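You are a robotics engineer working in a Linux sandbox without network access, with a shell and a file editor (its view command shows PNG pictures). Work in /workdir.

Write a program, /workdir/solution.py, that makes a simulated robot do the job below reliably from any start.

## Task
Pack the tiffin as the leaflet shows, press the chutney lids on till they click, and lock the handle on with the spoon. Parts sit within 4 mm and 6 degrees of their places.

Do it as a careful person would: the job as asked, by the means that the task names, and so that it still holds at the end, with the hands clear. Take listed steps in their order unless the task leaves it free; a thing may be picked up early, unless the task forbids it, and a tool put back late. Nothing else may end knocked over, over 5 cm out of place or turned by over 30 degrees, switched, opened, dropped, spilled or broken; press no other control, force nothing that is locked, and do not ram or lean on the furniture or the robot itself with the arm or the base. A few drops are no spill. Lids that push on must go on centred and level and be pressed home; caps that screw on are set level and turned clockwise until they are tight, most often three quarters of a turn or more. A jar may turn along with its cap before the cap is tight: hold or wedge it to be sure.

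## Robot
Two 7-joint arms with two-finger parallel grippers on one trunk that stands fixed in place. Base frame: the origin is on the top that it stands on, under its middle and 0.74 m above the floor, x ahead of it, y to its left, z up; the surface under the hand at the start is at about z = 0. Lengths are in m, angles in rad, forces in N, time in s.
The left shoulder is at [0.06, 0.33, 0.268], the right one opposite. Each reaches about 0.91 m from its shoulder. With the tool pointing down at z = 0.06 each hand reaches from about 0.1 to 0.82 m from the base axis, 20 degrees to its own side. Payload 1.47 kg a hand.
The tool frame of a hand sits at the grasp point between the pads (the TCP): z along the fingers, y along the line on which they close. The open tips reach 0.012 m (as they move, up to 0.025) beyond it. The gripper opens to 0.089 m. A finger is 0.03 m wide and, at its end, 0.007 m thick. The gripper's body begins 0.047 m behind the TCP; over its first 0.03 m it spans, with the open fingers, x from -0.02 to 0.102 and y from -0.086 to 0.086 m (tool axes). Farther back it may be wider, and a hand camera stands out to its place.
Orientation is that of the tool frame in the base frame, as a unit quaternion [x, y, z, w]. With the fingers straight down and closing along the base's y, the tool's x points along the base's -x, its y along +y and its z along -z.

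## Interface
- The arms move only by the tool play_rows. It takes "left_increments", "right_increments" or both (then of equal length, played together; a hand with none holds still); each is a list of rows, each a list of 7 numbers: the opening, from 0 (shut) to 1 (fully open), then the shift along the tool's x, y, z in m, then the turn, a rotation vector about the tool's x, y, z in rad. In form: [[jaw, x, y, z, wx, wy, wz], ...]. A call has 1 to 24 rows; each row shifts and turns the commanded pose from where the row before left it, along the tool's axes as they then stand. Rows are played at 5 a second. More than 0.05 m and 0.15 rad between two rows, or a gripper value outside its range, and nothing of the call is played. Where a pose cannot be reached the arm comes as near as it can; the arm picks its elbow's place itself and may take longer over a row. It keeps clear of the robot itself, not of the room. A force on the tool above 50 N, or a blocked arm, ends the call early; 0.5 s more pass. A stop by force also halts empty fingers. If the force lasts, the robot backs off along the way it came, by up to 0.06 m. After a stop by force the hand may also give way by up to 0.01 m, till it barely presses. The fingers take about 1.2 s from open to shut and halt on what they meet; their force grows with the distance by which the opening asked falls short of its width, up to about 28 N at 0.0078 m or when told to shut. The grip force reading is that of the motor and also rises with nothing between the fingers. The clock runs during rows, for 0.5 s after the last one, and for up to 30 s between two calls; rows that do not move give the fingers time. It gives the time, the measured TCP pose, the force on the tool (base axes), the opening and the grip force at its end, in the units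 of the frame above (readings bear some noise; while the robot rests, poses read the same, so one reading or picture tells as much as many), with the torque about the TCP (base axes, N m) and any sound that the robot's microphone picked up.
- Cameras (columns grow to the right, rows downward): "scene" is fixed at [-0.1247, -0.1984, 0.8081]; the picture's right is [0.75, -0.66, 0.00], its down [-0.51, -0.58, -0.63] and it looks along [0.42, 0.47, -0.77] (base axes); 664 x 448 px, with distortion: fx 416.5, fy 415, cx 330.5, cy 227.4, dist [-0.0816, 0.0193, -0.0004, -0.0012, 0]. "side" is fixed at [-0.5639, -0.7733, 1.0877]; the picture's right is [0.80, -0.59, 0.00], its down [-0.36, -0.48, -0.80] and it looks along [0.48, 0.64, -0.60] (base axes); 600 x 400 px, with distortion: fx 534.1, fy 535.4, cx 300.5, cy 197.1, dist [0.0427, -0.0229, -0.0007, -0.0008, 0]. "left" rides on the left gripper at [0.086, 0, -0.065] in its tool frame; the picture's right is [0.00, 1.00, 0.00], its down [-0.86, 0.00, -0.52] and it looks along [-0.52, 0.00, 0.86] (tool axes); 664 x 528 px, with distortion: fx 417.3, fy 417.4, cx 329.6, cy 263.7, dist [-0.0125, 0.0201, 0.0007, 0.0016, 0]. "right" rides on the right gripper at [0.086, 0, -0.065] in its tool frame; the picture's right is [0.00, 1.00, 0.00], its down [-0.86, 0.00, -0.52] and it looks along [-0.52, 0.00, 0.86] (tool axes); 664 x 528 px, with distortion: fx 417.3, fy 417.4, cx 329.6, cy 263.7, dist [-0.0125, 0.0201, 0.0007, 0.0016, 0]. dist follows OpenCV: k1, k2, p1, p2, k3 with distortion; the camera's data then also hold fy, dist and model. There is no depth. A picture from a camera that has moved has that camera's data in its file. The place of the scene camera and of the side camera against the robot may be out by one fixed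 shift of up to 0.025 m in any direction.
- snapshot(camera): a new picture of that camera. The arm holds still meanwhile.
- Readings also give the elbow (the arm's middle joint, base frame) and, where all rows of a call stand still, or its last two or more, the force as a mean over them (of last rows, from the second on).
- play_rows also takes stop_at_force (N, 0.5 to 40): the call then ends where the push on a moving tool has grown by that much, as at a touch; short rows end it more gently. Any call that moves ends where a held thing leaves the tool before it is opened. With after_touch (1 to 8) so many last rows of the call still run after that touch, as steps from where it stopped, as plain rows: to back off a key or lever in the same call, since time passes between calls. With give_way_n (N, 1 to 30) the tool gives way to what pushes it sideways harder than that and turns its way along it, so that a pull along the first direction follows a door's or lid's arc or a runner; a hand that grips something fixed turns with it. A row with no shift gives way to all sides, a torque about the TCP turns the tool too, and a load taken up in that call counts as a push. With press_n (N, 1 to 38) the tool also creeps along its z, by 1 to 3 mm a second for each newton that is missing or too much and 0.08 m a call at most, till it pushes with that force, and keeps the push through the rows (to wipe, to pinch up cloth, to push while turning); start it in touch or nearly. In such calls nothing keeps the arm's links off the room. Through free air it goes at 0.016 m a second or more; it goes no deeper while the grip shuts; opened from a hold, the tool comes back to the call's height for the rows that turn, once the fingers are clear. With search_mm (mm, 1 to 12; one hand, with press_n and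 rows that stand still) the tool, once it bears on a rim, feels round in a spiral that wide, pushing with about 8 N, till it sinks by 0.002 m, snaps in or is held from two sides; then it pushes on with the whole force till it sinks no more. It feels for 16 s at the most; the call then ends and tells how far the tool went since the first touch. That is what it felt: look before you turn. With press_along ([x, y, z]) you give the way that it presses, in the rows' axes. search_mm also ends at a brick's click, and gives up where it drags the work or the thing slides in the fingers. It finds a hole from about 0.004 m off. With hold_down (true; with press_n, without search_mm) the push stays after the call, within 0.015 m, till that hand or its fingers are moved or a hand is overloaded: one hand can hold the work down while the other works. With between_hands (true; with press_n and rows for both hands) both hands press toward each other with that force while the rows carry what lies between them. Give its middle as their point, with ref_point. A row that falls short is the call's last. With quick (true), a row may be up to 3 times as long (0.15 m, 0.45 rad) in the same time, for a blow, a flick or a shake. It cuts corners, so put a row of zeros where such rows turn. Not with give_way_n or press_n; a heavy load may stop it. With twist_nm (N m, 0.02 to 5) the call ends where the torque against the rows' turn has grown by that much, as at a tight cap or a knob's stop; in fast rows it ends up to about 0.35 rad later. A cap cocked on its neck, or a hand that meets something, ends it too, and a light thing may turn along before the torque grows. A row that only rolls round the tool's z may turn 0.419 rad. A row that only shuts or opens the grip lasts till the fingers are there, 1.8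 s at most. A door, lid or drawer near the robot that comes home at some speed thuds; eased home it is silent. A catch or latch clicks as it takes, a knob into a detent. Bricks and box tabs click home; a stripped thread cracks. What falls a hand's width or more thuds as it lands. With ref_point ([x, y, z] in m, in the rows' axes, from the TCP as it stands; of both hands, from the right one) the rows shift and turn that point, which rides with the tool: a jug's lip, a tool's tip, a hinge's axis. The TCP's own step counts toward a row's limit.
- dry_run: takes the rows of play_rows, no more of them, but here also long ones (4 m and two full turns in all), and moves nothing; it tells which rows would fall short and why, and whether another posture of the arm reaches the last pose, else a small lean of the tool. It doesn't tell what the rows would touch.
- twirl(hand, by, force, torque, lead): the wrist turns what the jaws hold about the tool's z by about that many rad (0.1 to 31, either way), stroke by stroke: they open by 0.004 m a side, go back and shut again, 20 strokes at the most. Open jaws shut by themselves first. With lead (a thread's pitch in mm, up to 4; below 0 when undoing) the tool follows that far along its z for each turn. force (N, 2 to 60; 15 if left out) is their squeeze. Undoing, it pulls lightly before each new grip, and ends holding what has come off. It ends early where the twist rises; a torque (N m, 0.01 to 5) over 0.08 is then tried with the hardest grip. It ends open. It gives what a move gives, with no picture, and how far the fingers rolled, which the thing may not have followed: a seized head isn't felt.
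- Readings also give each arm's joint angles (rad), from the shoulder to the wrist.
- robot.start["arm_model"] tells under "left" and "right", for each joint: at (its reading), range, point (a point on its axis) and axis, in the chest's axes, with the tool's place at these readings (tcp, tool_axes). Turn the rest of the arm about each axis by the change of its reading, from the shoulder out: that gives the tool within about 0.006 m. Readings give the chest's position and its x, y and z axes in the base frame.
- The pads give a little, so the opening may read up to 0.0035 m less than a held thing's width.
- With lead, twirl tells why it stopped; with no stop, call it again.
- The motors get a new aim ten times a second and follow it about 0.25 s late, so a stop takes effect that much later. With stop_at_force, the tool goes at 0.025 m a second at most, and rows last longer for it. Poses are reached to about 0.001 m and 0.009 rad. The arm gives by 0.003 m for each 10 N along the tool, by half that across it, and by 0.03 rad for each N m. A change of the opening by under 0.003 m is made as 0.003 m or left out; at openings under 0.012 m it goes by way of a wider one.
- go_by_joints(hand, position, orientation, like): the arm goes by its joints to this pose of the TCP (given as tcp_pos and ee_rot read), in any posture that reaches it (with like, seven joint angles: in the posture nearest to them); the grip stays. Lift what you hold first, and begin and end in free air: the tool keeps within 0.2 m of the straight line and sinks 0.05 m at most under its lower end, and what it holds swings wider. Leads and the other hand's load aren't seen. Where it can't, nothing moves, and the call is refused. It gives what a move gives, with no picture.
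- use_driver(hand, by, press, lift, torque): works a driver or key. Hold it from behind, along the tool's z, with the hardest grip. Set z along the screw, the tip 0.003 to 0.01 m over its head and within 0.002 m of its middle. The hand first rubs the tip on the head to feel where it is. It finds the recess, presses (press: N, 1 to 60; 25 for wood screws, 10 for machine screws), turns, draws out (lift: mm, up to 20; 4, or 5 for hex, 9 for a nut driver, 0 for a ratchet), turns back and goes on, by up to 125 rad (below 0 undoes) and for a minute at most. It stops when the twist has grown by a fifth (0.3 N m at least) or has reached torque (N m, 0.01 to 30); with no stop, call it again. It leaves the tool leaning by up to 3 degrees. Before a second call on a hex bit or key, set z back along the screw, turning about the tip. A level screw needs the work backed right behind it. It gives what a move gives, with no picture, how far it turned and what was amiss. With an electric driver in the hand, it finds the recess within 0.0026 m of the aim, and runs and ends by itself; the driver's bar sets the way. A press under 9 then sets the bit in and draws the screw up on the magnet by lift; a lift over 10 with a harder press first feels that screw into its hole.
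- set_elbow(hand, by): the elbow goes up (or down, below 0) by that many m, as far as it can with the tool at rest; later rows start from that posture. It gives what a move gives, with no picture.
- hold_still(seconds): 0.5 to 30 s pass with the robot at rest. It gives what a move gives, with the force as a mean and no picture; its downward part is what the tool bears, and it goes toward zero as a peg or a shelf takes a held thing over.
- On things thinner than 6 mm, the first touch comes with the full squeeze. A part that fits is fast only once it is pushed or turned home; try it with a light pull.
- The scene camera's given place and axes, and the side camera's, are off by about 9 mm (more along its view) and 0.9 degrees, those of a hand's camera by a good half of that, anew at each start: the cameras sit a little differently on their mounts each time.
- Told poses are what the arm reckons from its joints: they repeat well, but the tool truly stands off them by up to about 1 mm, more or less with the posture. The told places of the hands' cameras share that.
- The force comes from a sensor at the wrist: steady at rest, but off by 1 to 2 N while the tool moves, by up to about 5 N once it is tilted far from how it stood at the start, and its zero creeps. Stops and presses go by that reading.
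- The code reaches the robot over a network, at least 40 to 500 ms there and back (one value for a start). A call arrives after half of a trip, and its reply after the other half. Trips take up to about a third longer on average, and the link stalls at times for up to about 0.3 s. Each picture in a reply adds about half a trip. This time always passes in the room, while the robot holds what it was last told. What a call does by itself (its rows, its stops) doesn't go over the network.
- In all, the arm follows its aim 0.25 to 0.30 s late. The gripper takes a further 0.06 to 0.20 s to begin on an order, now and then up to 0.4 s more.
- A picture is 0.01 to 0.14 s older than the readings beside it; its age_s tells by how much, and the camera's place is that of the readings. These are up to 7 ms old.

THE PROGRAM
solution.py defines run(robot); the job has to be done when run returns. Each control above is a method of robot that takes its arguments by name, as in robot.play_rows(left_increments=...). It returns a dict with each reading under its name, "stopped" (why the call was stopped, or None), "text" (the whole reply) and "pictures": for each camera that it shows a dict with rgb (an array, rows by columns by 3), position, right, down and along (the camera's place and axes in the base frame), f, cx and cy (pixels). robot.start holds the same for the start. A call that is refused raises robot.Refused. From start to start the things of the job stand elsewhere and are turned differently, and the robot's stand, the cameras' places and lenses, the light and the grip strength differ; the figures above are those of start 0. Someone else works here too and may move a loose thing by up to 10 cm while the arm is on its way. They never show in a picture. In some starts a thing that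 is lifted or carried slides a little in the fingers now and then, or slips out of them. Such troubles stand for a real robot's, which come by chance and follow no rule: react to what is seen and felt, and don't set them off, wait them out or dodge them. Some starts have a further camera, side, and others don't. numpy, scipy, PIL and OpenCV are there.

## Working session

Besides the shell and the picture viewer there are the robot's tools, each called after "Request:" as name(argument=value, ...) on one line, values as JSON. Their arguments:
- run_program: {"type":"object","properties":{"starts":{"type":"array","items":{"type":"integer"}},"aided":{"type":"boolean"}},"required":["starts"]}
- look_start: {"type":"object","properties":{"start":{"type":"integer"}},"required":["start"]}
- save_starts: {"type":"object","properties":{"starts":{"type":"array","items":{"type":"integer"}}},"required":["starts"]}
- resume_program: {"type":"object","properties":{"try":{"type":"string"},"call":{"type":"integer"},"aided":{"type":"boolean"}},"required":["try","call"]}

Start 0 reads:
time_s: 0.0
left_tcp_pos: [0.4328, 0.507, 0.3316]
left_ee_rot: [-0.001, 1.0, 0.0, 0.0]
left_ft_force: [0.0, 0.0, 0.0]
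left_torque: [0.0, 0.0, 0.0]
left_grip_width: 0.0888
left_grasp_force: 0.0
left_joint angles: [-0.941, -0.251, 0.435, 1.979, 0.106, 1.391, 2.606]
left_elbow: [0.0621, 0.2961, 0.5638]
right_tcp_pos: [0.4622, 0.0315, 0.2591]
right_ee_rot: [0.0, 1.0, 0.0, 0.0]
right_ft_force: [0.0, 0.0, 0.0]
right_torque: [0.0, 0.0, 0.0]
right_grip_width: 0.0888
right_grasp_force: 0.1
right_joint angles: [0.606, 0.223, 0.143, 1.677, -0.033, 1.244, -2.386]
right_elbow: [0.1509, -0.2581, 0.542]
chest position: [-0.0, 0.0002, 0.2678]
chest axes: [[1.0, 0.0004, 0.0], [-0.0004, 1.0, 0.0], [0.0, 0.0, 1.0]]
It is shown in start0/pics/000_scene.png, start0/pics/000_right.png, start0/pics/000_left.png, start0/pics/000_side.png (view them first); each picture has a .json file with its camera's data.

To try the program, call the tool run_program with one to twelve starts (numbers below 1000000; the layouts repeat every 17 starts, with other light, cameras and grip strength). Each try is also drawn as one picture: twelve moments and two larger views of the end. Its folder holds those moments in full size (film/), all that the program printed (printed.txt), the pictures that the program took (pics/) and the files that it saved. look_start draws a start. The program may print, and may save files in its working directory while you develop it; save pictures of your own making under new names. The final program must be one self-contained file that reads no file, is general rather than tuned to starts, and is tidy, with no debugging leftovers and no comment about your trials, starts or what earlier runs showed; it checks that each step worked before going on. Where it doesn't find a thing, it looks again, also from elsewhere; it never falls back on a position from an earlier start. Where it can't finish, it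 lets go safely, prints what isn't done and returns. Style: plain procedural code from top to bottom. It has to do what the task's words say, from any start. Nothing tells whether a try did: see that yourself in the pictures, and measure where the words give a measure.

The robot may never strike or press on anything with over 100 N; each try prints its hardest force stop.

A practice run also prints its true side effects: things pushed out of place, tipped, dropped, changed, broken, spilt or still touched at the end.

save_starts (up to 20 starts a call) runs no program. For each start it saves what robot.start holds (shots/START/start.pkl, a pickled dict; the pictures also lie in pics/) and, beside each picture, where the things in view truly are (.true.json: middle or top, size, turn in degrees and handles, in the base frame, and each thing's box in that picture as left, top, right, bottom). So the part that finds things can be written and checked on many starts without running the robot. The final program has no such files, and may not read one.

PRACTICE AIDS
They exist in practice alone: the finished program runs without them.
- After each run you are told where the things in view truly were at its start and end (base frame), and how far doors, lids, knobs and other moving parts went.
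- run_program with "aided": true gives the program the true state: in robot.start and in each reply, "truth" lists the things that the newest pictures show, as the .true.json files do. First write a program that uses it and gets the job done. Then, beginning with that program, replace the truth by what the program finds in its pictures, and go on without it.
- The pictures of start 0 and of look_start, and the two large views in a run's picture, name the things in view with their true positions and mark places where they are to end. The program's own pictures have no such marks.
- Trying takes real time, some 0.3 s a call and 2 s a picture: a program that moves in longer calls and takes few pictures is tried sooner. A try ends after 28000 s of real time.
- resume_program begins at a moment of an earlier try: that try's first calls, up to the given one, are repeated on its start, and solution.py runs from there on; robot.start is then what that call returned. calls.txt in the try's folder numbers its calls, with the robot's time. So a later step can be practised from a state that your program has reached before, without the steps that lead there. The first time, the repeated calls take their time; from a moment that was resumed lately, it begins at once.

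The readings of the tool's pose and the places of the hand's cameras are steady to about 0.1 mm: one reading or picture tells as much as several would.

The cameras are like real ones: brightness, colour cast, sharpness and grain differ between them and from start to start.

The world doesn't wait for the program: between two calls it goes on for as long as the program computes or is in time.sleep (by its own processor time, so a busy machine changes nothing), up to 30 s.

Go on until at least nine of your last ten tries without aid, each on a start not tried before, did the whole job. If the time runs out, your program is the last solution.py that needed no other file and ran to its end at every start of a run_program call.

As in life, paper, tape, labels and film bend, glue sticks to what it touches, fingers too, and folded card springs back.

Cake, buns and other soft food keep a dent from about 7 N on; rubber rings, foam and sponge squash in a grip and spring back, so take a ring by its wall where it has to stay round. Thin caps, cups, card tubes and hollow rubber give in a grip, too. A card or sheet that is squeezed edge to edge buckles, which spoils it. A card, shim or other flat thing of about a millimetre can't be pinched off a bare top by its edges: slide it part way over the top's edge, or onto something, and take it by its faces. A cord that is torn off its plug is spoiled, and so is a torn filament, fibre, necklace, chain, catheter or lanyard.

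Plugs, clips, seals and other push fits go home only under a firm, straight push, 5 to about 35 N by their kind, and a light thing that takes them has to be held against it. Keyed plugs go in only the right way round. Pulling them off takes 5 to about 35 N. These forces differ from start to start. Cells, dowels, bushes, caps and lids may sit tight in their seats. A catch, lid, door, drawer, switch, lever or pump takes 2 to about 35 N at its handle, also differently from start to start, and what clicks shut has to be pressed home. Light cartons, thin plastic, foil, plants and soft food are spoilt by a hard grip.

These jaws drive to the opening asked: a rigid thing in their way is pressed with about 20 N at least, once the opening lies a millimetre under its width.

```bash
cd /workdir; ls -laR . | head -50; cat start0/pics/*.json; nproc; free -g; python3 -c "import numpy, scipy, cv2; print(numpy.__version__, scipy.__version__, cv2.__version__)"
```

```text
.:
total 16
drwxr-xr-x  4 agent agent 4096 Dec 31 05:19 .
drwxr-xr-x 22 root  root  4096 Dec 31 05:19 ..
drwxr-xr-x  2 agent agent 4096 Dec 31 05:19 pics
drwxr-xr-x  3 agent agent 4096 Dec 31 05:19 start0

./pics:
total 8
drwxr-xr-x 2 agent agent 4096 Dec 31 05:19 .
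drwxr-xr-x 4 agent agent 4096 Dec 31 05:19 ..

./start0:
total 12
drwxr-xr-x 3 agent agent 4096 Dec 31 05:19 .
drwxr-xr-x 4 agent agent 4096 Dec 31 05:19 ..
drwxr-xr-x 2 agent agent 4096 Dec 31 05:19 pics

./start0/pics:
total 1728
drwxr-xr-x 2 agent agent   4096 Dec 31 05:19 .
drwxr-xr-x 3 agent agent   4096 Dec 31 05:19 ..
-rw-r--r-- 1 agent agent    271 Jan  1  1970 000_left.json
-rw-r--r-- 1 agent agent 540054 Jan  1  1970 000_left.png
-rw-r--r-- 1 agent agent    272 Jan  1  1970 000_right.json
-rw-r--r-- 1 agent agent 439988 Jan  1  1970 000_right.png
-rw-r--r-- 1 agent agent    280 Jan  1  1970 000_scene.json
-rw-r--r-- 1 agent agent 406513 Jan  1  1970 000_scene.png
-rw-r--r-- 1 agent agent    278 Jan  1  1970 000_side.json
-rw-r--r-- 1 agent agent 351235 Jan  1  1970 000_side.png
{"position": [0.3459, 0.5074, 0.3964], "right": [-0.0007, 1.0, 0.0001], "down": [0.8547, 0.0005, 0.519], "along": [0.519, 0.0005, -0.8547], "f": 417.3, "cx": 329.6, "cy": 263.7, "fy": 417.4, "dist": [-0.0125, 0.0201, 0.0007, 0.0016, 0], "model": "radial", "age_s": 0.045}{"position": [0.3761, 0.0316, 0.3239], "right": [0.0007, 1.0, 0.0001], "down": [0.855, -0.0007, 0.5188], "along": [0.5188, -0.0003, -0.855], "f": 417.3, "cx": 329.6, "cy": 263.7, "fy": 417.4, "dist": [-0.0125, 0.0201, 0.0007, 0.0016, 0], "model": "radial", "age_s": 0.034}{"position": [-0.1247, -0.1984, 0.8081], "right": [0.7485, -0.6632, 0.0], "down": [-0.5129, -0.5789, -0.6339], "along": [0.4204, 0.4745, -0.7734], "f": 416.5, "cx": 330.5, "cy": 227.4, "fy": 415.0, "dist": [-0.0816, 0.0193, -0.0004, -0.0012, 0], "model": "radial", "age_s": 0.117}{"position": [-0.5639, -0.7733, 1.0877], "right": [0.8038, -0.5949, 0.0], "down": [-0.3552, -0.48, -0.8022], "along": [0.4772, 0.6448, -0.5971], "f": 534.1, "cx": 300.5, "cy": 197.1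, "fy": 535.4, "dist": [0.0427, -0.0229, -0.0007, -0.0008, 0], "model": "radial", "age_s": 0.103}2
               total        used        free      shared  buff/cache   available
Mem:               3           0           3           0           0           3
Swap:              0           0           0
2.3.5 1.16.1 4.12.0
```

View /workdir/start0/pics/000_scene.png

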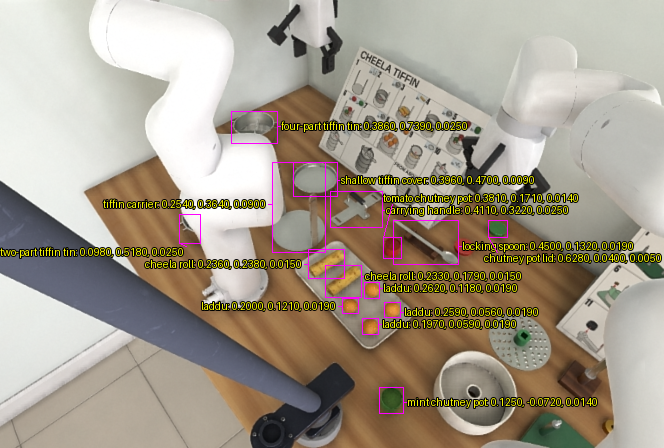

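View /workdir/start0/pics/000_right.png

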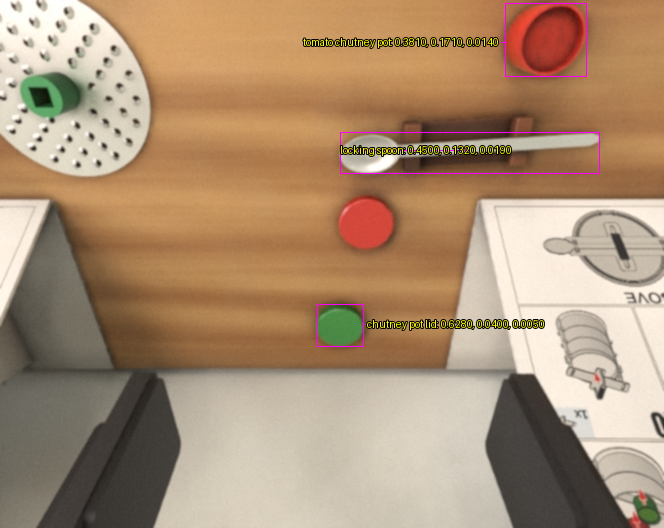

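View /workdir/start0/pics/000_left.png

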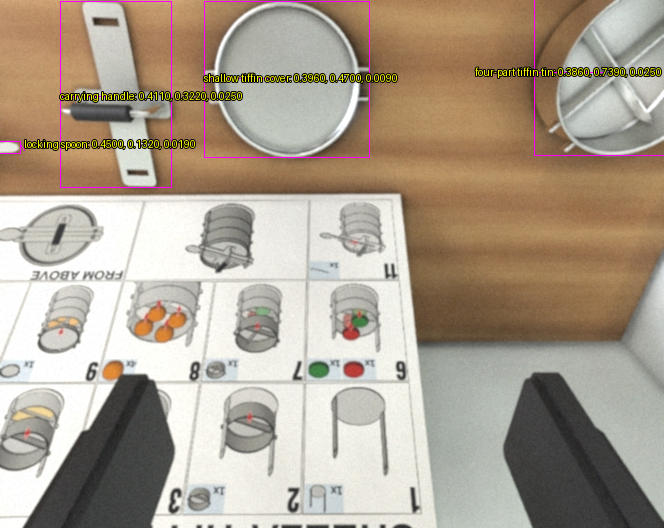

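View /workdir/start0/pics/000_side.png

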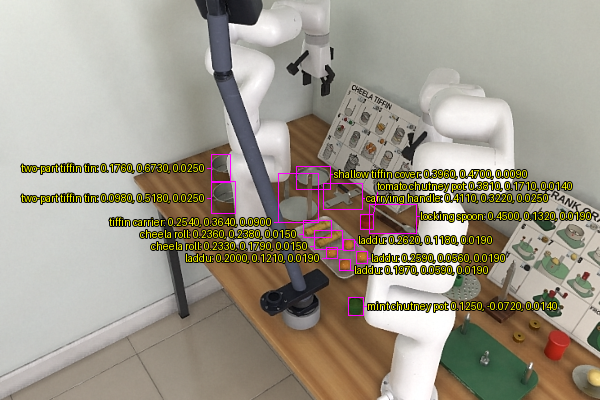

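Request:
save_starts(starts=[0,1,2,3,4,5,6,7,8,9,10,11,12,13,14,15,16])

```text
shots/0: start.pkl, pics/000_scene.true.json, pics/000_right.true.json, pics/000_left.true.json, pics/000_side.true.json
shots/1: start.pkl, pics/000_scene.true.json, pics/000_right.true.json, pics/000_left.true.json, pics/000_side.true.json
shots/2: start.pkl, pics/000_scene.true.json, pics/000_right.true.json, pics/000_left.true.json, pics/000_side.true.json
shots/3: start.pkl, pics/000_scene.true.json, pics/000_right.true.json, pics/000_left.true.json, pics/000_side.true.json
shots/4: start.pkl, pics/000_scene.true.json, pics/000_right.true.json, pics/000_left.true.json, pics/000_side.true.json
shots/5: start.pkl, pics/000_scene.true.json, pics/000_right.true.json, pics/000_left.true.json, pics/000_side.true.json
shots/6: start.pkl, pics/000_scene.true.json, pics/000_right.true.json, pics/000_left.true.json, pics/000_side.true.json
shots/7: start.pkl, pics/000_scene.true.json, pics/000_right.true.json, pics/000_left.true.json, pics/000_side.true.json
shots/8: start.pkl, pics/000_scene.true.json, pics/000_right.true.json, pics/000_left.true.json, pics/000_side.true.json
shots/9: start.pkl, pics/000_scene.true.json, pics/000_right.true.json, pics/000_left.true.json, pics/000_side.true.json
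shots/10: start.pkl, pics/000_scene.true.json, pics/000_right.true.json, pics/000_left.true.json, pics/000_side.true.json
shots/11: start.pkl, pics/000_scene.true.json, pics/000_right.true.json, pics/000_left.true.json, pics/000_side.true.json
shots/12: start.pkl, pics/000_scene.true.json, pics/000_right.true.json, pics/000_left.true.json, pics/000_side.true.json
shots/13: start.pkl, pics/000_scene.true.json, pics/000_right.true.json, pics/000_left.true.json, pics/000_side.true.json
shots/14: start.pkl, pics/000_scene.true.json, pics/000_right.true.json, pics/000_left.true.json, pics/000_side.true.json
shots/15: start.pkl, pics/000_scene.true.json, pics/000_right.true.json, pics/000_left.true.json, pics/000_side.true.json
shots/16: start.pkl, pics/000_scene.true.json, pics/000_right.true.json, pics/000_left.true.json, pics/000_side.true.json
```

```bash
cd /workdir; ls -R shots/0; for f in shots/0/pics/*.true.json; do echo $f; cat $f; echo; done; python3 -c "
import pickle
s=pickle.load(open('shots/0/start.pkl','rb'))
for k,v in s.items():
    if k=='pictures':
        for c,p in v.items(): print(c,{a:(b if a!='rgb' else b.shape) for a,b in p.items()})
    else: print(k,repr(v))
"
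```

```text
shots/0:
pics
start.pkl

shots/0/pics:
000_left.json
000_left.png
000_left.true.json
000_right.json
000_right.png
000_right.true.json
000_scene.json
000_scene.png
000_scene.true.json
000_side.json
000_side.png
000_side.true.json
shots/0/pics/000_left.true.json
{"time_s": 0.0, "things": [{"name": "tiffin carrier", "centre": [0.254, 0.364, 0.09], "size": [0.13, 0.13, 0.179], "yaw": -90.0, "tilt": 0, "foot_top_z": [0.0, 0.179]}, {"name": "two-part tiffin tin", "centre": [0.098, 0.518, 0.025], "size": [0.136, 0.12, 0.05], "yaw": 175.0, "tilt": 0, "foot_top_z": [0.0, 0.05]}, {"name": "two-part tiffin tin", "centre": [0.176, 0.673, 0.025], "size": [0.136, 0.12, 0.05], "yaw": -169.0, "tilt": 0, "foot_top_z": [0.0, 0.05]}, {"name": "four-part tiffin tin", "centre": [0.386, 0.739, 0.025], "size": [0.136, 0.12, 0.05], "yaw": 137.0, "tilt": 0, "foot_top_z": [0.0, 0.05], "box": [534, -7, 673, 155]}, {"name": "shallow tiffin cover", "centre": [0.396, 0.47, 0.009], "size": [0.136, 0.12, 0.018], "yaw": -89.0, "tilt": 0, "foot_top_z": [0.0, 0.018], "box": [204, 1, 369, 157]}, {"name": "carrying handle", "centre": [0.411, 0.322, 0.025], "size": [0.152, 0.082, 0.049], "yaw": -2.0, "tilt": 0, "foot_top_z": [0.0, 0.049], "box": [60, 1, 171, 187]}, {"name": "locking spoon", "centre": [0.45, 0.132, 0.019], "size": [0.188, 0.028, 0.006], "yaw": -87.0, "tilt": 0, "foot_top_z": [0.016, 0.023], "box": [-9, 141, 20, 153]}, {"name": "cheela roll", "centre": [0.236, 0.238, 0.015], "size": [0.084, 0.028, 0.022], "yaw": -4.0, "tilt": 0, "foot_top_z": [0.004, 0.026]}, {"name": "cheela roll", "centre": [0.233, 0.179, 0.015], "size": [0.084, 0.028, 0.022], "yaw": 1.0, "tilt": 0, "foot_top_z": [0.004, 0.026]}, {"name": "laddu", "centre": [0.2, 0.121, 0.019], "size": [0.033, 0.033, 0.031], "yaw":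 88.0, "tilt": 0, "foot_top_z": [0.004, 0.035]}, {"name": "laddu", "centre": [0.197, 0.059, 0.019], "size": [0.033, 0.033, 0.031], "yaw": 158.0, "tilt": 0, "foot_top_z": [0.004, 0.035]}, {"name": "laddu", "centre": [0.262, 0.118, 0.019], "size": [0.033, 0.033, 0.031], "yaw": -132.0, "tilt": 0, "foot_top_z": [0.004, 0.035]}, {"name": "laddu", "centre": [0.259, 0.056, 0.019], "size": [0.033, 0.033, 0.031], "yaw": -62.0, "tilt": 0, "foot_top_z": [0.004, 0.035]}, {"name": "mint chutney pot", "centre": [0.125, -0.072, 0.014], "size": [0.04, 0.04, 0.028], "yaw": -137.0, "tilt": 0, "foot_top_z": [0.0, 0.028]}, {"name": "tomato chutney pot", "centre": [0.381, 0.171, 0.014], "size": [0.04, 0.04, 0.028], "yaw": 24.0, "tilt": 0, "foot_top_z": [0.0, 0.028]}, {"name": "chutney pot lid", "centre": [0.628, 0.04, 0.005], "size": [0.046, 0.046, 0.01], "yaw": 91.0, "tilt": 0, "foot_top_z": [0.0, 0.011]}]}
shots/0/pics/000_right.true.json
{"time_s": 0.0, "things": [{"name": "tiffin carrier", "centre": [0.254, 0.364, 0.09], "size": [0.13, 0.13, 0.179], "yaw": -90.0, "tilt": 0, "foot_top_z": [0.0, 0.179]}, {"name": "two-part tiffin tin", "centre": [0.098, 0.518, 0.025], "size": [0.136, 0.12, 0.05], "yaw": 175.0, "tilt": 0, "foot_top_z": [0.0, 0.05]}, {"name": "two-part tiffin tin", "centre": [0.176, 0.673, 0.025], "size": [0.136, 0.12, 0.05], "yaw": -169.0, "tilt": 0, "foot_top_z": [0.0, 0.05]}, {"name": "four-part tiffin tin", "centre": [0.386, 0.739, 0.025], "size": [0.136, 0.12, 0.05], "yaw": 137.0, "tilt": 0, "foot_top_z": [0.0, 0.05]}, {"name": "shallow tiffin cover", "centre": [0.396, 0.47, 0.009], "size": [0.136, 0.12, 0.018], "yaw": -89.0, "tilt": 0, "foot_top_z": [0.0, 0.018]}, {"name": "carrying handle", "centre": [0.411, 0.322, 0.025], "size": [0.152, 0.082, 0.049], "yaw": -2.0, "tilt":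 0, "foot_top_z": [0.0, 0.049]}, {"name": "locking spoon", "centre": [0.45, 0.132, 0.019], "size": [0.188, 0.028, 0.006], "yaw": -87.0, "tilt": 0, "foot_top_z": [0.016, 0.023], "box": [340, 132, 599, 173]}, {"name": "cheela roll", "centre": [0.236, 0.238, 0.015], "size": [0.084, 0.028, 0.022], "yaw": -4.0, "tilt": 0, "foot_top_z": [0.004, 0.026]}, {"name": "cheela roll", "centre": [0.233, 0.179, 0.015], "size": [0.084, 0.028, 0.022], "yaw": 1.0, "tilt": 0, "foot_top_z": [0.004, 0.026]}, {"name": "laddu", "centre": [0.2, 0.121, 0.019], "size": [0.033, 0.033, 0.031], "yaw": 88.0, "tilt": 0, "foot_top_z": [0.004, 0.035]}, {"name": "laddu", "centre": [0.197, 0.059, 0.019], "size": [0.033, 0.033, 0.031], "yaw": 158.0, "tilt": 0, "foot_top_z": [0.004, 0.035]}, {"name": "laddu", "centre": [0.262, 0.118, 0.019], "size": [0.033, 0.033, 0.031], "yaw": -132.0, "tilt": 0, "foot_top_z": [0.004, 0.035]}, {"name": "laddu", "centre": [0.259, 0.056, 0.019], "size": [0.033, 0.033, 0.031], "yaw": -62.0, "tilt": 0, "foot_top_z": [0.004, 0.035]}, {"name": "mint chutney pot", "centre": [0.125, -0.072, 0.014], "size": [0.04, 0.04, 0.028], "yaw": -137.0, "tilt": 0, "foot_top_z": [0.0, 0.028]}, {"name": "tomato chutney pot", "centre": [0.381, 0.171, 0.014], "size": [0.04, 0.04, 0.028], "yaw": 24.0, "tilt": 0, "foot_top_z": [0.0, 0.028], "box": [505, 3, 586, 76]}, {"name": "chutney pot lid", "centre": [0.628, 0.04, 0.005], "size": [0.046, 0.046, 0.01], "yaw": 91.0, "tilt": 0, "foot_top_z": [0.0, 0.011], "box": [317, 304, 363, 346]}]}
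shots/0/pics/000_scene.true.json
{"time_s": 0.0, "things": [{"name": "tiffin carrier", "centre": [0.254, 0.364, 0.09], "size": [0.13, 0.13, 0.179], "yaw": -90.0, "tilt": 0, "foot_top_z": [0.0, 0.179], "box": [272, 162, 325, 252]}, {"name": "two-part tiffin tin", "centre": [0.098, 0.518, 0.025], "size": [0.136, 0.12, 0.05], "yaw": 175.0, "tilt": 0, "foot_top_z": [0.0, 0.05], "box": [179, 214, 200, 243]}, {"name": "two-part tiffin tin", "centre": [0.176, 0.673, 0.025], "size": [0.136, 0.12, 0.05], "yaw": -169.0, "tilt": 0, "foot_top_z": [0.0, 0.05]}, {"name": "four-part tiffin tin", "centre": [0.386, 0.739, 0.025], "size": [0.136, 0.12, 0.05], "yaw": 137.0, "tilt": 0, "foot_top_z": [0.0, 0.05], "box": [231, 111, 277, 143]}, {"name": "shallow tiffin cover", "centre": [0.396, 0.47, 0.009], "size": [0.136, 0.12, 0.018], "yaw": -89.0, "tilt": 0, "foot_top_z": [0.0, 0.018], "box": [293, 162, 337, 196]}, {"name": "carrying handle", "centre": [0.411, 0.322, 0.025], "size": [0.152, 0.082, 0.049], "yaw": -2.0, "tilt": 0, "foot_top_z": [0.0, 0.049], "box": [330, 191, 382, 227]}, {"name": "locking spoon", "centre": [0.45, 0.132, 0.019], "size": [0.188, 0.028, 0.006], "yaw": -87.0, "tilt": 0, "foot_top_z": [0.016, 0.023], "box": [393, 220, 458, 264]}, {"name": "cheela roll", "centre": [0.236, 0.238, 0.015], "size": [0.084, 0.028, 0.022], "yaw": -4.0, "tilt": 0, "foot_top_z": [0.004, 0.026], "box": [308, 249, 344, 278]}, {"name": "cheela roll", "centre": [0.233, 0.179, 0.015], "size": [0.084, 0.028, 0.022], "yaw": 1.0, "tilt": 0, "foot_top_z": [0.004, 0.026], "box": [325, 265, 361, 297]}, {"name": "laddu", "centre": [0.2, 0.121, 0.019], "size": [0.033, 0.033, 0.031], "yaw": 88.0, "tilt": 0, "foot_top_z": [0.004, 0.035], "box": [342, 298, 358, 313]}, {"name": "laddu", "centre": [0.197,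 0.059, 0.019], "size": [0.033, 0.033, 0.031], "yaw": 158.0, "tilt": 0, "foot_top_z": [0.004, 0.035], "box": [362, 318, 378, 334]}, {"name": "laddu", "centre": [0.262, 0.118, 0.019], "size": [0.033, 0.033, 0.031], "yaw": -132.0, "tilt": 0, "foot_top_z": [0.004, 0.035], "box": [364, 282, 379, 298]}, {"name": "laddu", "centre": [0.259, 0.056, 0.019], "size": [0.033, 0.033, 0.031], "yaw": -62.0, "tilt": 0, "foot_top_z": [0.004, 0.035], "box": [384, 302, 400, 317]}, {"name": "mint chutney pot", "centre": [0.125, -0.072, 0.014], "size": [0.04, 0.04, 0.028], "yaw": -137.0, "tilt": 0, "foot_top_z": [0.0, 0.028], "box": [379, 387, 403, 413]}, {"name": "tomato chutney pot", "centre": [0.381, 0.171, 0.014], "size": [0.04, 0.04, 0.028], "yaw": 24.0, "tilt": 0, "foot_top_z": [0.0, 0.028], "box": [383, 237, 401, 258]}, {"name": "chutney pot lid", "centre": [0.628, 0.04, 0.005], "size": [0.046, 0.046, 0.01], "yaw": 91.0, "tilt": 0, "foot_top_z": [0.0, 0.011], "box": [488, 220, 507, 237]}]}
shots/0/pics/000_side.true.json
{"time_s": 0.0, "things": [{"name": "tiffin carrier", "centre": [0.254, 0.364, 0.09], "size": [0.13, 0.13, 0.179], "yaw": -90.0, "tilt": 0, "foot_top_z": [0.0, 0.179], "box": [278, 173, 318, 222]}, {"name": "two-part tiffin tin", "centre": [0.098, 0.518, 0.025], "size": [0.136, 0.12, 0.05], "yaw": 175.0, "tilt": 0, "foot_top_z": [0.0, 0.05], "box": [211, 181, 235, 213]}, {"name": "two-part tiffin tin", "centre": [0.176, 0.673, 0.025], "size": [0.136, 0.12, 0.05], "yaw": -169.0, "tilt": 0, "foot_top_z": [0.0, 0.05], "box": [211, 154, 230, 182]}, {"name": "four-part tiffin tin", "centre": [0.386, 0.739, 0.025], "size": [0.136, 0.12, 0.05], "yaw": 137.0, "tilt": 0, "foot_top_z": [0.0, 0.05]}, {"name": "shallow tiffin cover", "centre": [0.396, 0.47, 0.009], "size": [0.136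, 0.12, 0.018], "yaw": -89.0, "tilt": 0, "foot_top_z": [0.0, 0.018], "box": [296, 166, 330, 189]}, {"name": "carrying handle", "centre": [0.411, 0.322, 0.025], "size": [0.152, 0.082, 0.049], "yaw": -2.0, "tilt": 0, "foot_top_z": [0.0, 0.049], "box": [323, 183, 362, 209]}, {"name": "locking spoon", "centre": [0.45, 0.132, 0.019], "size": [0.188, 0.028, 0.006], "yaw": -87.0, "tilt": 0, "foot_top_z": [0.016, 0.023], "box": [369, 204, 416, 233]}, {"name": "cheela roll", "centre": [0.236, 0.238, 0.015], "size": [0.084, 0.028, 0.022], "yaw": -4.0, "tilt": 0, "foot_top_z": [0.004, 0.026], "box": [303, 220, 331, 237]}, {"name": "cheela roll", "centre": [0.233, 0.179, 0.015], "size": [0.084, 0.028, 0.022], "yaw": 1.0, "tilt": 0, "foot_top_z": [0.004, 0.026], "box": [314, 230, 342, 249]}, {"name": "laddu", "centre": [0.2, 0.121, 0.019], "size": [0.033, 0.033, 0.031], "yaw": 88.0, "tilt": 0, "foot_top_z": [0.004, 0.035], "box": [326, 247, 337, 258]}, {"name": "laddu", "centre": [0.197, 0.059, 0.019], "size": [0.033, 0.033, 0.031], "yaw": 158.0, "tilt": 0, "foot_top_z": [0.004, 0.035], "box": [339, 259, 350, 270]}, {"name": "laddu", "centre": [0.262, 0.118, 0.019], "size": [0.033, 0.033, 0.031], "yaw": -132.0, "tilt": 0, "foot_top_z": [0.004, 0.035], "box": [343, 239, 354, 250]}, {"name": "laddu", "centre": [0.259, 0.056, 0.019], "size": [0.033, 0.033, 0.031], "yaw": -62.0, "tilt": 0, "foot_top_z": [0.004, 0.035], "box": [356, 251, 367, 263]}, {"name": "mint chutney pot", "centre": [0.125, -0.072, 0.014], "size": [0.04, 0.04, 0.028], "yaw": -137.0, "tilt": 0, "foot_top_z": [0.0, 0.028], "box": [348, 297, 363, 315]}, {"name": "tomato chutney pot", "centre": [0.381, 0.171, 0.014], "size": [0.04, 0.04, 0.028], "yaw": 24.0, "tilt": 0, "foot_top_z": [0.0, 0.028], "box": [360, 214, 373, 229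]}, {"name": "chutney pot lid", "centre": [0.628, 0.04, 0.005], "size": [0.046, 0.046, 0.01], "yaw": 91.0, "tilt": 0, "foot_top_z": [0.0, 0.011]}]}
stopped None
text 'time_s: 0.0\nleft_tcp_pos: [0.4328, 0.507, 0.3316]\nleft_ee_rot: [-0.001, 1.0, 0.0, 0.0]\nleft_ft_force: [0.0, 0.0, 0.0]\nleft_torque: [0.0, 0.0, 0.0]\nleft_grip_width: 0.0888\nleft_grasp_force: 0.0\nleft_joint angles: [-0.941, -0.251, 0.435, 1.979, 0.106, 1.391, 2.606]\nleft_elbow: [0.0621, 0.2961, 0.5638]\nright_tcp_pos: [0.4622, 0.0315, 0.2591]\nright_ee_rot: [0.0, 1.0, 0.0, 0.0]\nright_ft_force: [0.0, 0.0, 0.0]\nright_torque: [0.0, 0.0, 0.0]\nright_grip_width: 0.0888\nright_grasp_force: 0.1\nright_joint angles: [0.606, 0.223, 0.143, 1.677, -0.033, 1.244, -2.386]\nright_elbow: [0.1509, -0.2581, 0.542]\nchest position: [-0.0, 0.0002, 0.2678]\nchest axes: [[1.0, 0.0004, 0.0], [-0.0004, 1.0, 0.0], [0.0, 0.0, 1.0]]'
time_s 0.0
left_tcp_pos [0.4328, 0.507, 0.3316]
left_ee_rot [-0.001, 1.0, 0.0, 0.0]
left_ft_force [0.0, 0.0, 0.0]
left_torque [0.0, 0.0, 0.0]
left_grip_width 0.0888
left_grasp_force 0.0
left_joint angles [-0.941, -0.251, 0.435, 1.979, 0.106, 1.391, 2.606]
left_elbow [0.0621, 0.2961, 0.5638]
right_tcp_pos [0.4622, 0.0315, 0.2591]
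right_ee_rot [0.0, 1.0, 0.0, 0.0]
right_ft_force [0.0, 0.0, 0.0]
right_torque [0.0, 0.0, 0.0]
right_grip_width 0.0888
right_grasp_force 0.1
right_joint angles [0.606, 0.223, 0.143, 1.677, -0.033, 1.244, -2.386]
right_elbow [0.1509, -0.2581, 0.542]
chest position [-0.0, 0.0002, 0.2678]
chest axes [[1.0, 0.0004, 0.0], [-0.0004, 1.0, 0.0], [0.0, 0.0, 1.0]]
scene {'position': array([-0.1247, -0.1984,  0.8081]), 'right': array([ 0.7485, -0.6632,  0.    ]), 'down': array([-0.5129, -0.5789, -0.6339]), 'along': array([ 0.4204,  0.4745, -0.7734]), 'f': 416.5, 'cx': 330.5, 'cy': 227.4, 'fy': 415.0, 'dist': array([-0.0816,  0.0193, -0.0004, -0.0012,  0.    ]), 'model': 'radial', 'age_s': 0.117, 'rgb': (448, 664, 3)}
right {'position': array([0.3761, 0.0316, 0.3239]), 'right': array([7.e-04, 1.e+00, 1.e-04]), 'down': array([ 8.550e-01, -7.000e-04,  5.188e-01]), 'along': array([ 5.188e-01, -3.000e-04, -8.550e-01]), 'f': 417.3, 'cx': 329.6, 'cy': 263.7, 'fy': 417.4, 'dist': array([-0.0125,  0.0201,  0.0007,  0.0016,  0.    ]), 'model': 'radial', 'age_s': 0.034, 'rgb': (528, 664, 3)}
left {'position': array([0.3459, 0.5074, 0.3964]), 'right': array([-7.e-04,  1.e+00,  1.e-04]), 'down': array([8.547e-01, 5.000e-04, 5.190e-01]), 'along': array([ 5.190e-01,  5.000e-04, -8.547e-01]), 'f': 417.3, 'cx': 329.6, 'cy': 263.7, 'fy': 417.4, 'dist': array([-0.0125,  0.0201,  0.0007,  0.0016,  0.    ]), 'model': 'radial', 'age_s': 0.045, 'rgb': (528, 664, 3)}
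side {'position': array([-0.5639, -0.7733,  1.0877]), 'right': array([ 0.8038, -0.5949,  0.    ]), 'down': array([-0.3552, -0.48  , -0.8022]), 'along': array([ 0.4772,  0.6448, -0.5971]), 'f': 534.1, 'cx': 300.5, 'cy': 197.1, 'fy': 535.4, 'dist': array([ 0.0427, -0.0229, -0.0007, -0.0008,  0.    ]), 'model': 'radial', 'age_s': 0.103, 'rgb': (400, 600, 3)}
arm_model {'left': {'at': [-0.94003, -0.2508, 0.43406, 1.9799, 0.10612, 1.39103, 2.60508], 'range': [[-3.05433, 3.05433], [-2.02458, 2.05949], [-3.05433, 3.05433], [-0.05236, 3.15905], [-3.05433, 3.05433], [-1.65806, 3.10669], [-3.05433, 3.05433]], 'point': [[0.06, 0.33, 0.0], [0.06, 0.33, 0.0], [0.0171, 0.2713, 0.2839], [0.0622, 0.2955, 0.2957], [0.3677, 0.4679, 0.3103], [0.3677, 0.4679, 0.3103], [0.433, 0.5068, 0.2133]], 'axis': [[0.0, 0.0, -1.0], [-0.8075, 0.5898, 0.0], [0.1464, 0.2004, -0.9687], [-0.4924, 0.8641, 0.1044], [-0.8454, -0.5034, 0.1787], [-0.5116, 0.8593, 0.0002], [0.0, -0.0002, 1.0]], 'slides': [False, False, False, False, False, False, False], 'tcp': [0.433, 0.5068, 0.0635], 'tool_axes': [[-1.0, -0.0005, 0.0], [-0.0005, 1.0, 0.0002], [0.0, 0.0002, -1.0]]}, 'right': {'at': [0.60563, 0.2227, 0.14224, 1.67674, -0.03299, 1.24442, -2.38604], 'range': [[-3.05433, 3.05433], [-2.02458, 2.05949], [-3.05433, 3.05433], [-0.05236, 3.15905], [-3.05433, 3.05433], [-1.65806, 3.10669], [-3.05433, 3.05433]], 'point': [[0.06, -0.33, 0.0], [0.06, -0.33, 0.0], [0.1132, -0.2932, 0.2858], [0.1506, -0.2582, 0.2743], [0.4067, -0.0207, 0.2379], [0.4067, -0.0207, 0.2379], [0.4621, 0.0314, 0.1409]], 'axis': [[0.0, 0.0, 1.0], [-0.5692, 0.8222, 0.0], [0.1816, 0.1257, 0.9753], [-0.6772, 0.7351, 0.0313], [0.6898, 0.6492, -0.3205], [-0.6853, 0.7283, 0.0002], [-0.0001, 0.0001, -1.0]], 'slides': [False, False, False, False, False, False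, False], 'tcp': [0.4621, 0.0314, -0.0089], 'tool_axes': [[-1.0, 0.0005, 0.0001], [0.0005, 1.0, 0.0001], [-0.0001, 0.0001, -1.0]]}}
```

```bash
cd /workdir; cat > t1.py <<'E'
import json,pickle,cv2,numpy as np,glob
ims=[]
for s in range(17):
    st=pickle.load(open(f'shots/{s}/start.pkl','rb'))
    t=json.load(open(f'shots/{s}/pics/000_scene.true.json'))['things']
    print('---',s,st['left_tcp_pos'],st['right_tcp_pos'],st['chest position'],st['pictures']['scene']['position'],list(st['pictures']),st['pictures']['left']['rgb'].shape,st['pictures']['left']['f'],st['pictures']['scene']['rgb'].shape)
    for o in t: print('   ',o['name'],o['centre'],o['size'],o['yaw'])
    ims.append(cv2.resize(st['pictures']['scene']['rgb'][:,:,::-1],(664,448)))
for k in range(0,17,6):
    g=ims[k:k+6]
    while len(g)<6: g.append(g[0]*0)
    cv2.imwrite(f'pics/m{k}.png',np.vstack([np.hstack(g[:3]),np.hstack(g[3:])]))
E
python3 t1.py | head -130
```

```text
--- 0 [0.4328, 0.507, 0.3316] [0.4622, 0.0315, 0.2591] [-0.0, 0.0002, 0.2678] [-0.1247 -0.1984  0.8081] ['scene', 'right', 'left', 'side'] (528, 664, 3) 417.3 (448, 664, 3)
    tiffin carrier [0.254, 0.364, 0.09] [0.13, 0.13, 0.179] -90.0
    two-part tiffin tin [0.098, 0.518, 0.025] [0.136, 0.12, 0.05] 175.0
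    two-part tiffin tin [0.176, 0.673, 0.025] [0.136, 0.12, 0.05] -169.0
    four-part tiffin tin [0.386, 0.739, 0.025] [0.136, 0.12, 0.05] 137.0
    shallow tiffin cover [0.396, 0.47, 0.009] [0.136, 0.12, 0.018] -89.0
    carrying handle [0.411, 0.322, 0.025] [0.152, 0.082, 0.049] -2.0
    locking spoon [0.45, 0.132, 0.019] [0.188, 0.028, 0.006] -87.0
    cheela roll [0.236, 0.238, 0.015] [0.084, 0.028, 0.022] -4.0
    cheela roll [0.233, 0.179, 0.015] [0.084, 0.028, 0.022] 1.0
    laddu [0.2, 0.121, 0.019] [0.033, 0.033, 0.031] 88.0
    laddu [0.197, 0.059, 0.019] [0.033, 0.033, 0.031] 158.0
    laddu [0.262, 0.118, 0.019] [0.033, 0.033, 0.031] -132.0
    laddu [0.259, 0.056, 0.019] [0.033, 0.033, 0.031] -62.0
    mint chutney pot [0.125, -0.072, 0.014] [0.04, 0.04, 0.028] -137.0
    tomato chutney pot [0.381, 0.171, 0.014] [0.04, 0.04, 0.028] 24.0
    chutney pot lid [0.628, 0.04, 0.005] [0.046, 0.046, 0.01] 91.0
--- 1 [0.3696, 0.4047, 0.3637] [0.4627, -0.0002, 0.3366] [-0.0, -0.0001, 0.2679] [ 0.5538 -0.4454  0.7211] ['scene', 'right', 'left', 'side'] (528, 664, 3) 417.3 (448, 664, 3)
    tiffin carrier [0.249, 0.307, 0.09] [0.13, 0.13, 0.179] -83.0
    two-part tiffin tin [0.197, 0.485, 0.025] [0.136, 0.12, 0.05] 16.0
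    two-part tiffin tin [0.236, 0.679, 0.025] [0.136, 0.12, 0.05] -130.0
    four-part tiffin tin [0.459, 0.606, 0.025] [0.136, 0.12, 0.05] -98.0
    shallow tiffin cover [0.435, 0.398, 0.009] [0.136, 0.12, 0.018] -108.0
    carrying handle [0.441, 0.237, 0.025] [0.152, 0.082, 0.049] 4.0
    locking spoon [0.433, 0.0, 0.019] [0.188, 0.028, 0.006] -89.0
    cheela roll [0.236, 0.155, 0.015] [0.084, 0.028, 0.022] -23.0
    cheela roll [0.215, 0.098, 0.015] [0.084, 0.028, 0.022] -18.0
    laddu [0.165, 0.054, 0.019] [0.033, 0.033, 0.031] 69.0
    laddu [0.143, -0.004, 0.019] [0.033, 0.033, 0.031] 139.0
    laddu [0.223, 0.032, 0.019] [0.033, 0.033, 0.031] -151.0
    laddu [0.201, -0.026, 0.019] [0.033, 0.033, 0.031] -81.0
    mint chutney pot [0.555, 0.045, 0.014] [0.04, 0.04, 0.028] -1.0
    tomato chutney pot [0.495, -0.065, 0.014] [0.04, 0.04, 0.028] 173.0
    chutney pot lid [0.36, -0.053, 0.005] [0.046, 0.046, 0.01] -92.0
--- 2 [0.3695, 0.2788, 0.3455] [0.3725, -0.1192, 0.3451] [0.0001, -0.0001, 0.2679] [ 0.2411 -0.5961  0.6959] ['scene', 'right', 'left', 'side'] (528, 664, 3) 417.3 (448, 664, 3)
    tiffin carrier [0.257, 0.213, 0.09] [0.13, 0.13, 0.179] 25.0
    two-part tiffin tin [0.208, 0.401, 0.025] [0.136, 0.12, 0.05] 80.0
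    two-part tiffin tin [0.222, 0.595, 0.025] [0.136, 0.12, 0.05] 169.0
    four-part tiffin tin [0.463, 0.556, 0.025] [0.136, 0.12, 0.05] 17.0
    shallow tiffin cover [0.449, 0.304, 0.009] [0.136, 0.12, 0.018] -70.0
    carrying handle [0.464, 0.159, 0.025] [0.152, 0.082, 0.049] 0.0
    locking spoon [0.446, -0.107, 0.019] [0.188, 0.028, 0.006] -83.0
    cheela roll [0.284, 0.056, 0.015] [0.084, 0.028, 0.022] -2.0
    cheela roll [0.284, -0.004, 0.015] [0.084, 0.028, 0.022] 3.0
    laddu [0.253, -0.063, 0.019] [0.033, 0.033, 0.031] 90.0
    laddu [0.253, -0.125, 0.019] [0.033, 0.033, 0.031] 160.0
    laddu [0.315, -0.063, 0.019] [0.033, 0.033, 0.031] -130.0
    laddu [0.315, -0.125, 0.019] [0.033, 0.033, 0.031] -60.0
    mint chutney pot [0.076, 0.159, 0.014] [0.04, 0.04, 0.028] -172.0
    tomato chutney pot [0.585, -0.073, 0.014] [0.04, 0.04, 0.028] 130.0
    chutney pot lid [0.618, -0.163, 0.005] [0.046, 0.046, 0.01] 76.0
--- 3 [0.3185, 0.0318, 0.3647] [0.36, -0.2909, 0.3515] [-0.0, -0.0001, 0.268] [ 0.5289 -0.7837  0.6745] ['scene', 'right', 'left', 'side'] (528, 664, 3) 417.3 (448, 664, 3)
    tiffin carrier [0.295, 0.005, 0.09] [0.13, 0.13, 0.179] -87.0
    two-part tiffin tin [0.228, 0.185, 0.025] [0.136, 0.12, 0.05] 71.0
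    two-part tiffin tin [0.217, 0.373, 0.025] [0.136, 0.12, 0.05] 118.0
    four-part tiffin tin [0.5, 0.365, 0.025] [0.136, 0.12, 0.05] -94.0
    shallow tiffin cover [0.436, 0.17, 0.009] [0.136, 0.12, 0.018] -79.0
    carrying handle [0.459, -0.034, 0.025] [0.152, 0.082, 0.049] 2.0
    locking spoon [0.489, -0.243, 0.019] [0.188, 0.028, 0.006] -89.0
    cheela roll [0.322, -0.167, 0.015] [0.084, 0.028, 0.022] -1.0
    cheela roll [0.323, -0.227, 0.015] [0.084, 0.028, 0.022] 4.0
    laddu [0.293, -0.287, 0.019] [0.033, 0.033, 0.031] 91.0
    laddu [0.293, -0.349, 0.019] [0.033, 0.033, 0.031] 161.0
    laddu [0.355, -0.286, 0.019] [0.033, 0.033, 0.031] -129.0
    laddu [0.355, -0.348, 0.019] [0.033, 0.033, 0.031] -59.0
    mint chutney pot [0.436, -0.15, 0.014] [0.04, 0.04, 0.028] 88.0
    tomato chutney pot [0.085, -0.205, 0.014] [0.04, 0.04, 0.028] -88.0
    chutney pot lid [0.582, -0.243, 0.005] [0.046, 0.046, 0.01] -152.0
--- 4 [0.4338, 0.1623, 0.2987] [0.3523, -0.1712, 0.325] [0.0, 0.0001, 0.2681] [ 0.5295 -0.7829  1.1163] ['scene', 'right', 'left', 'side'] (528, 664, 3) 417.3 (448, 664, 3)
    tiffin carrier [0.132, 0.089, 0.09] [0.13, 0.13, 0.179] 10.0
    two-part tiffin tin [0.249, 0.271, 0.025] [0.136, 0.12, 0.05] -104.0
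    two-part tiffin tin [0.144, 0.485, 0.025] [0.136, 0.12, 0.05] -116.0
    four-part tiffin tin [0.371, 0.441, 0.025] [0.136, 0.12, 0.05] 7.0
    shallow tiffin cover [0.407, 0.268, 0.009] [0.136, 0.12, 0.018] -95.0
    carrying handle [0.316, 0.126, 0.025] [0.152, 0.082, 0.049] -5.0
    locking spoon [0.459, -0.131, 0.019] [0.188, 0.028, 0.006] -90.0
    cheela roll [0.216, -0.062, 0.015] [0.084, 0.028, 0.022] 12.0
    cheela roll [0.23, -0.12, 0.015] [0.084, 0.028, 0.022] 17.0
    laddu [0.214, -0.185, 0.019] [0.033, 0.033, 0.031] 104.0
    laddu [0.229, -0.245, 0.019] [0.033, 0.033, 0.031] 174.0
    laddu [0.275, -0.17, 0.019] [0.033, 0.033, 0.031] -116.0
    laddu [0.289, -0.23, 0.019] [0.033, 0.033, 0.031] -46.0
    mint chutney pot [0.383, -0.095, 0.014] [0.04, 0.04, 0.028] 86.0
    tomato chutney pot [0.558, -0.273, 0.014] [0.04, 0.04, 0.028] 1.0
    chutney pot lid [0.407, 0.009, 0.005] [0.046, 0.046, 0.01] 103.0
--- 5 [0.3733, 0.1177, 0.3537] [0.3557, -0.1647, 0.3276] [-0.0002, -0.0001, 0.2679] [-0.0796  0.0198  0.7565] ['scene', 'right', 'left', 'side'] (528, 664, 3) 417.3 (448, 664, 3)
    tiffin carrier [0.27, 0.11, 0.09] [0.13, 0.13, 0.179] -83.0
    two-part tiffin tin [0.213, 0.286, 0.025] [0.136, 0.12, 0.05] -76.0
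    two-part tiffin tin [0.157, 0.48, 0.025] [0.136, 0.12, 0.05] -7.0
    four-part tiffin tin [0.468, 0.462, 0.025] [0.136, 0.12, 0.05] 1.0
    shallow tiffin cover [0.456, 0.273, 0.009] [0.136, 0.12, 0.018] -99.0
    carrying handle [0.446, 0.125, 0.025] [0.152, 0.082, 0.049] -2.0
    locking spoon [0.499, -0.137, 0.019] [0.188, 0.028, 0.006] -93.0
    cheela roll [0.198, -0.048, 0.015] [0.084, 0.028, 0.022] -4.0
    cheela roll [0.196, -0.108, 0.015] [0.084, 0.028, 0.022] 1.0
    laddu [0.163, -0.166, 0.019] [0.033, 0.033, 0.031] 88.0
    laddu [0.162, -0.228, 0.019] [0.033, 0.033, 0.031] 158.0
    laddu [0.225, -0.168, 0.019] [0.033, 0.033, 0.031] -132.0
    laddu [0.224, -0.23, 0.019] [0.033, 0.033, 0.031] -62.0
    mint chutney pot [0.34, -0.27, 0.014] [0.04, 0.04, 0.028] 82.0
    tomato chutney pot [0.542, -0.302, 0.014] [0.04, 0.04, 0.028] 7.0
    chutney pot lid [0.602, -0.163, 0.005] [0.046, 0.046, 0.01] 96.0
--- 6 [0.5529, 0.0359, 0.2668] [0.3634, -0.2871, 0.312] [-0.0001, 0.0002, 0.2681] [ 0.5811 -1.0223  0.9154] ['scene', 'right', 'left', 'side'] (528, 664, 3) 417.3 (448, 664, 3)
    tiffin carrier [0.302, 0.028, 0.09] [0.13, 0.13, 0.179] -90.0
    two-part tiffin tin [0.295, 0.191, 0.025] [0.136, 0.12, 0.05] -83.0
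    two-part tiffin tin [0.221, 0.397, 0.025] [0.136, 0.12, 0.05] 75.0
    four-part tiffin tin [0.45, 0.295, 0.025] [0.136, 0.12, 0.05] -87.0
    shallow tiffin cover [0.449, 0.105, 0.009] [0.136, 0.12, 0.018] -84.0
    carrying handle [0.464, -0.041, 0.025] [0.152, 0.082, 0.049] 0.0
    locking spoon [0.493, -0.269, 0.019] [0.188, 0.028, 0.006] -96.0
    cheela roll [0.299, -0.133, 0.015] [0.084, 0.028, 0.022] -2.0
    cheela roll [0.299, -0.193, 0.015] [0.084, 0.028, 0.022] 3.0
    laddu [0.268, -0.252, 0.019] [0.033, 0.033, 0.031] 90.0
    laddu [0.268, -0.314, 0.019] [0.033, 0.033, 0.031] 160.0
    laddu [0.33, -0.252, 0.019] [0.033, 0.033, 0.031] -130.0
    laddu [0.33, -0.314, 0.019] [0.033, 0.033, 0.031] -60.0
    mint chutney pot [0.156, 0.0, 0.014] [0.04, 0.04, 0.028] 48.0
    tomato chutney pot [0.424, -0.21, 0.014] [0.04, 0.04, 0.028] 34.0
    chutney pot lid [0.604, -0.351, 0.005] [0.046, 0.046, 0.01] 105.0
--- 7 [0.4624, 0.0246, 0.3493] [0.4322, -0.4547, 0.3363] [-0.0, 0.0001, 0.268] [ 0.2018 -0.6418  0.8548] ['scene', 'right', 'left', 'side'] (528, 664, 3) 417.3 (448, 664, 3)
    tiffin carrier [0.294, -0.005, 0.09] [0.13, 0.13, 0.179] -94.0
    two-part tiffin tin [0.223, 0.166, 0.025] [0.136, 0.12, 0.05] -107.0
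    two-part tiffin tin [0.306, 0.392, 0.025] [0.136, 0.12, 0.05] 28.0
    four-part tiffin tin [0.504, 0.359, 0.025] [0.136, 0.12, 0.05] -87.0
    shallow tiffin cover [0.432, 0.17, 0.009] [0.136, 0.12, 0.018] -82.0
    carrying handle [0.461, -0.025, 0.025] [0.152, 0.082, 0.049] 4.0
    locking spoon [0.511, -0.207, 0.019] [0.188, 0.028, 0.006] -87.0
    cheela roll [0.249, -0.174, 0.015] [0.084, 0.028, 0.022] -6.0
    cheela roll [0.245, -0.234, 0.015] [0.084, 0.028, 0.022] -1.0
    laddu [0.21, -0.29, 0.019] [0.033, 0.033, 0.031] 86.0
```

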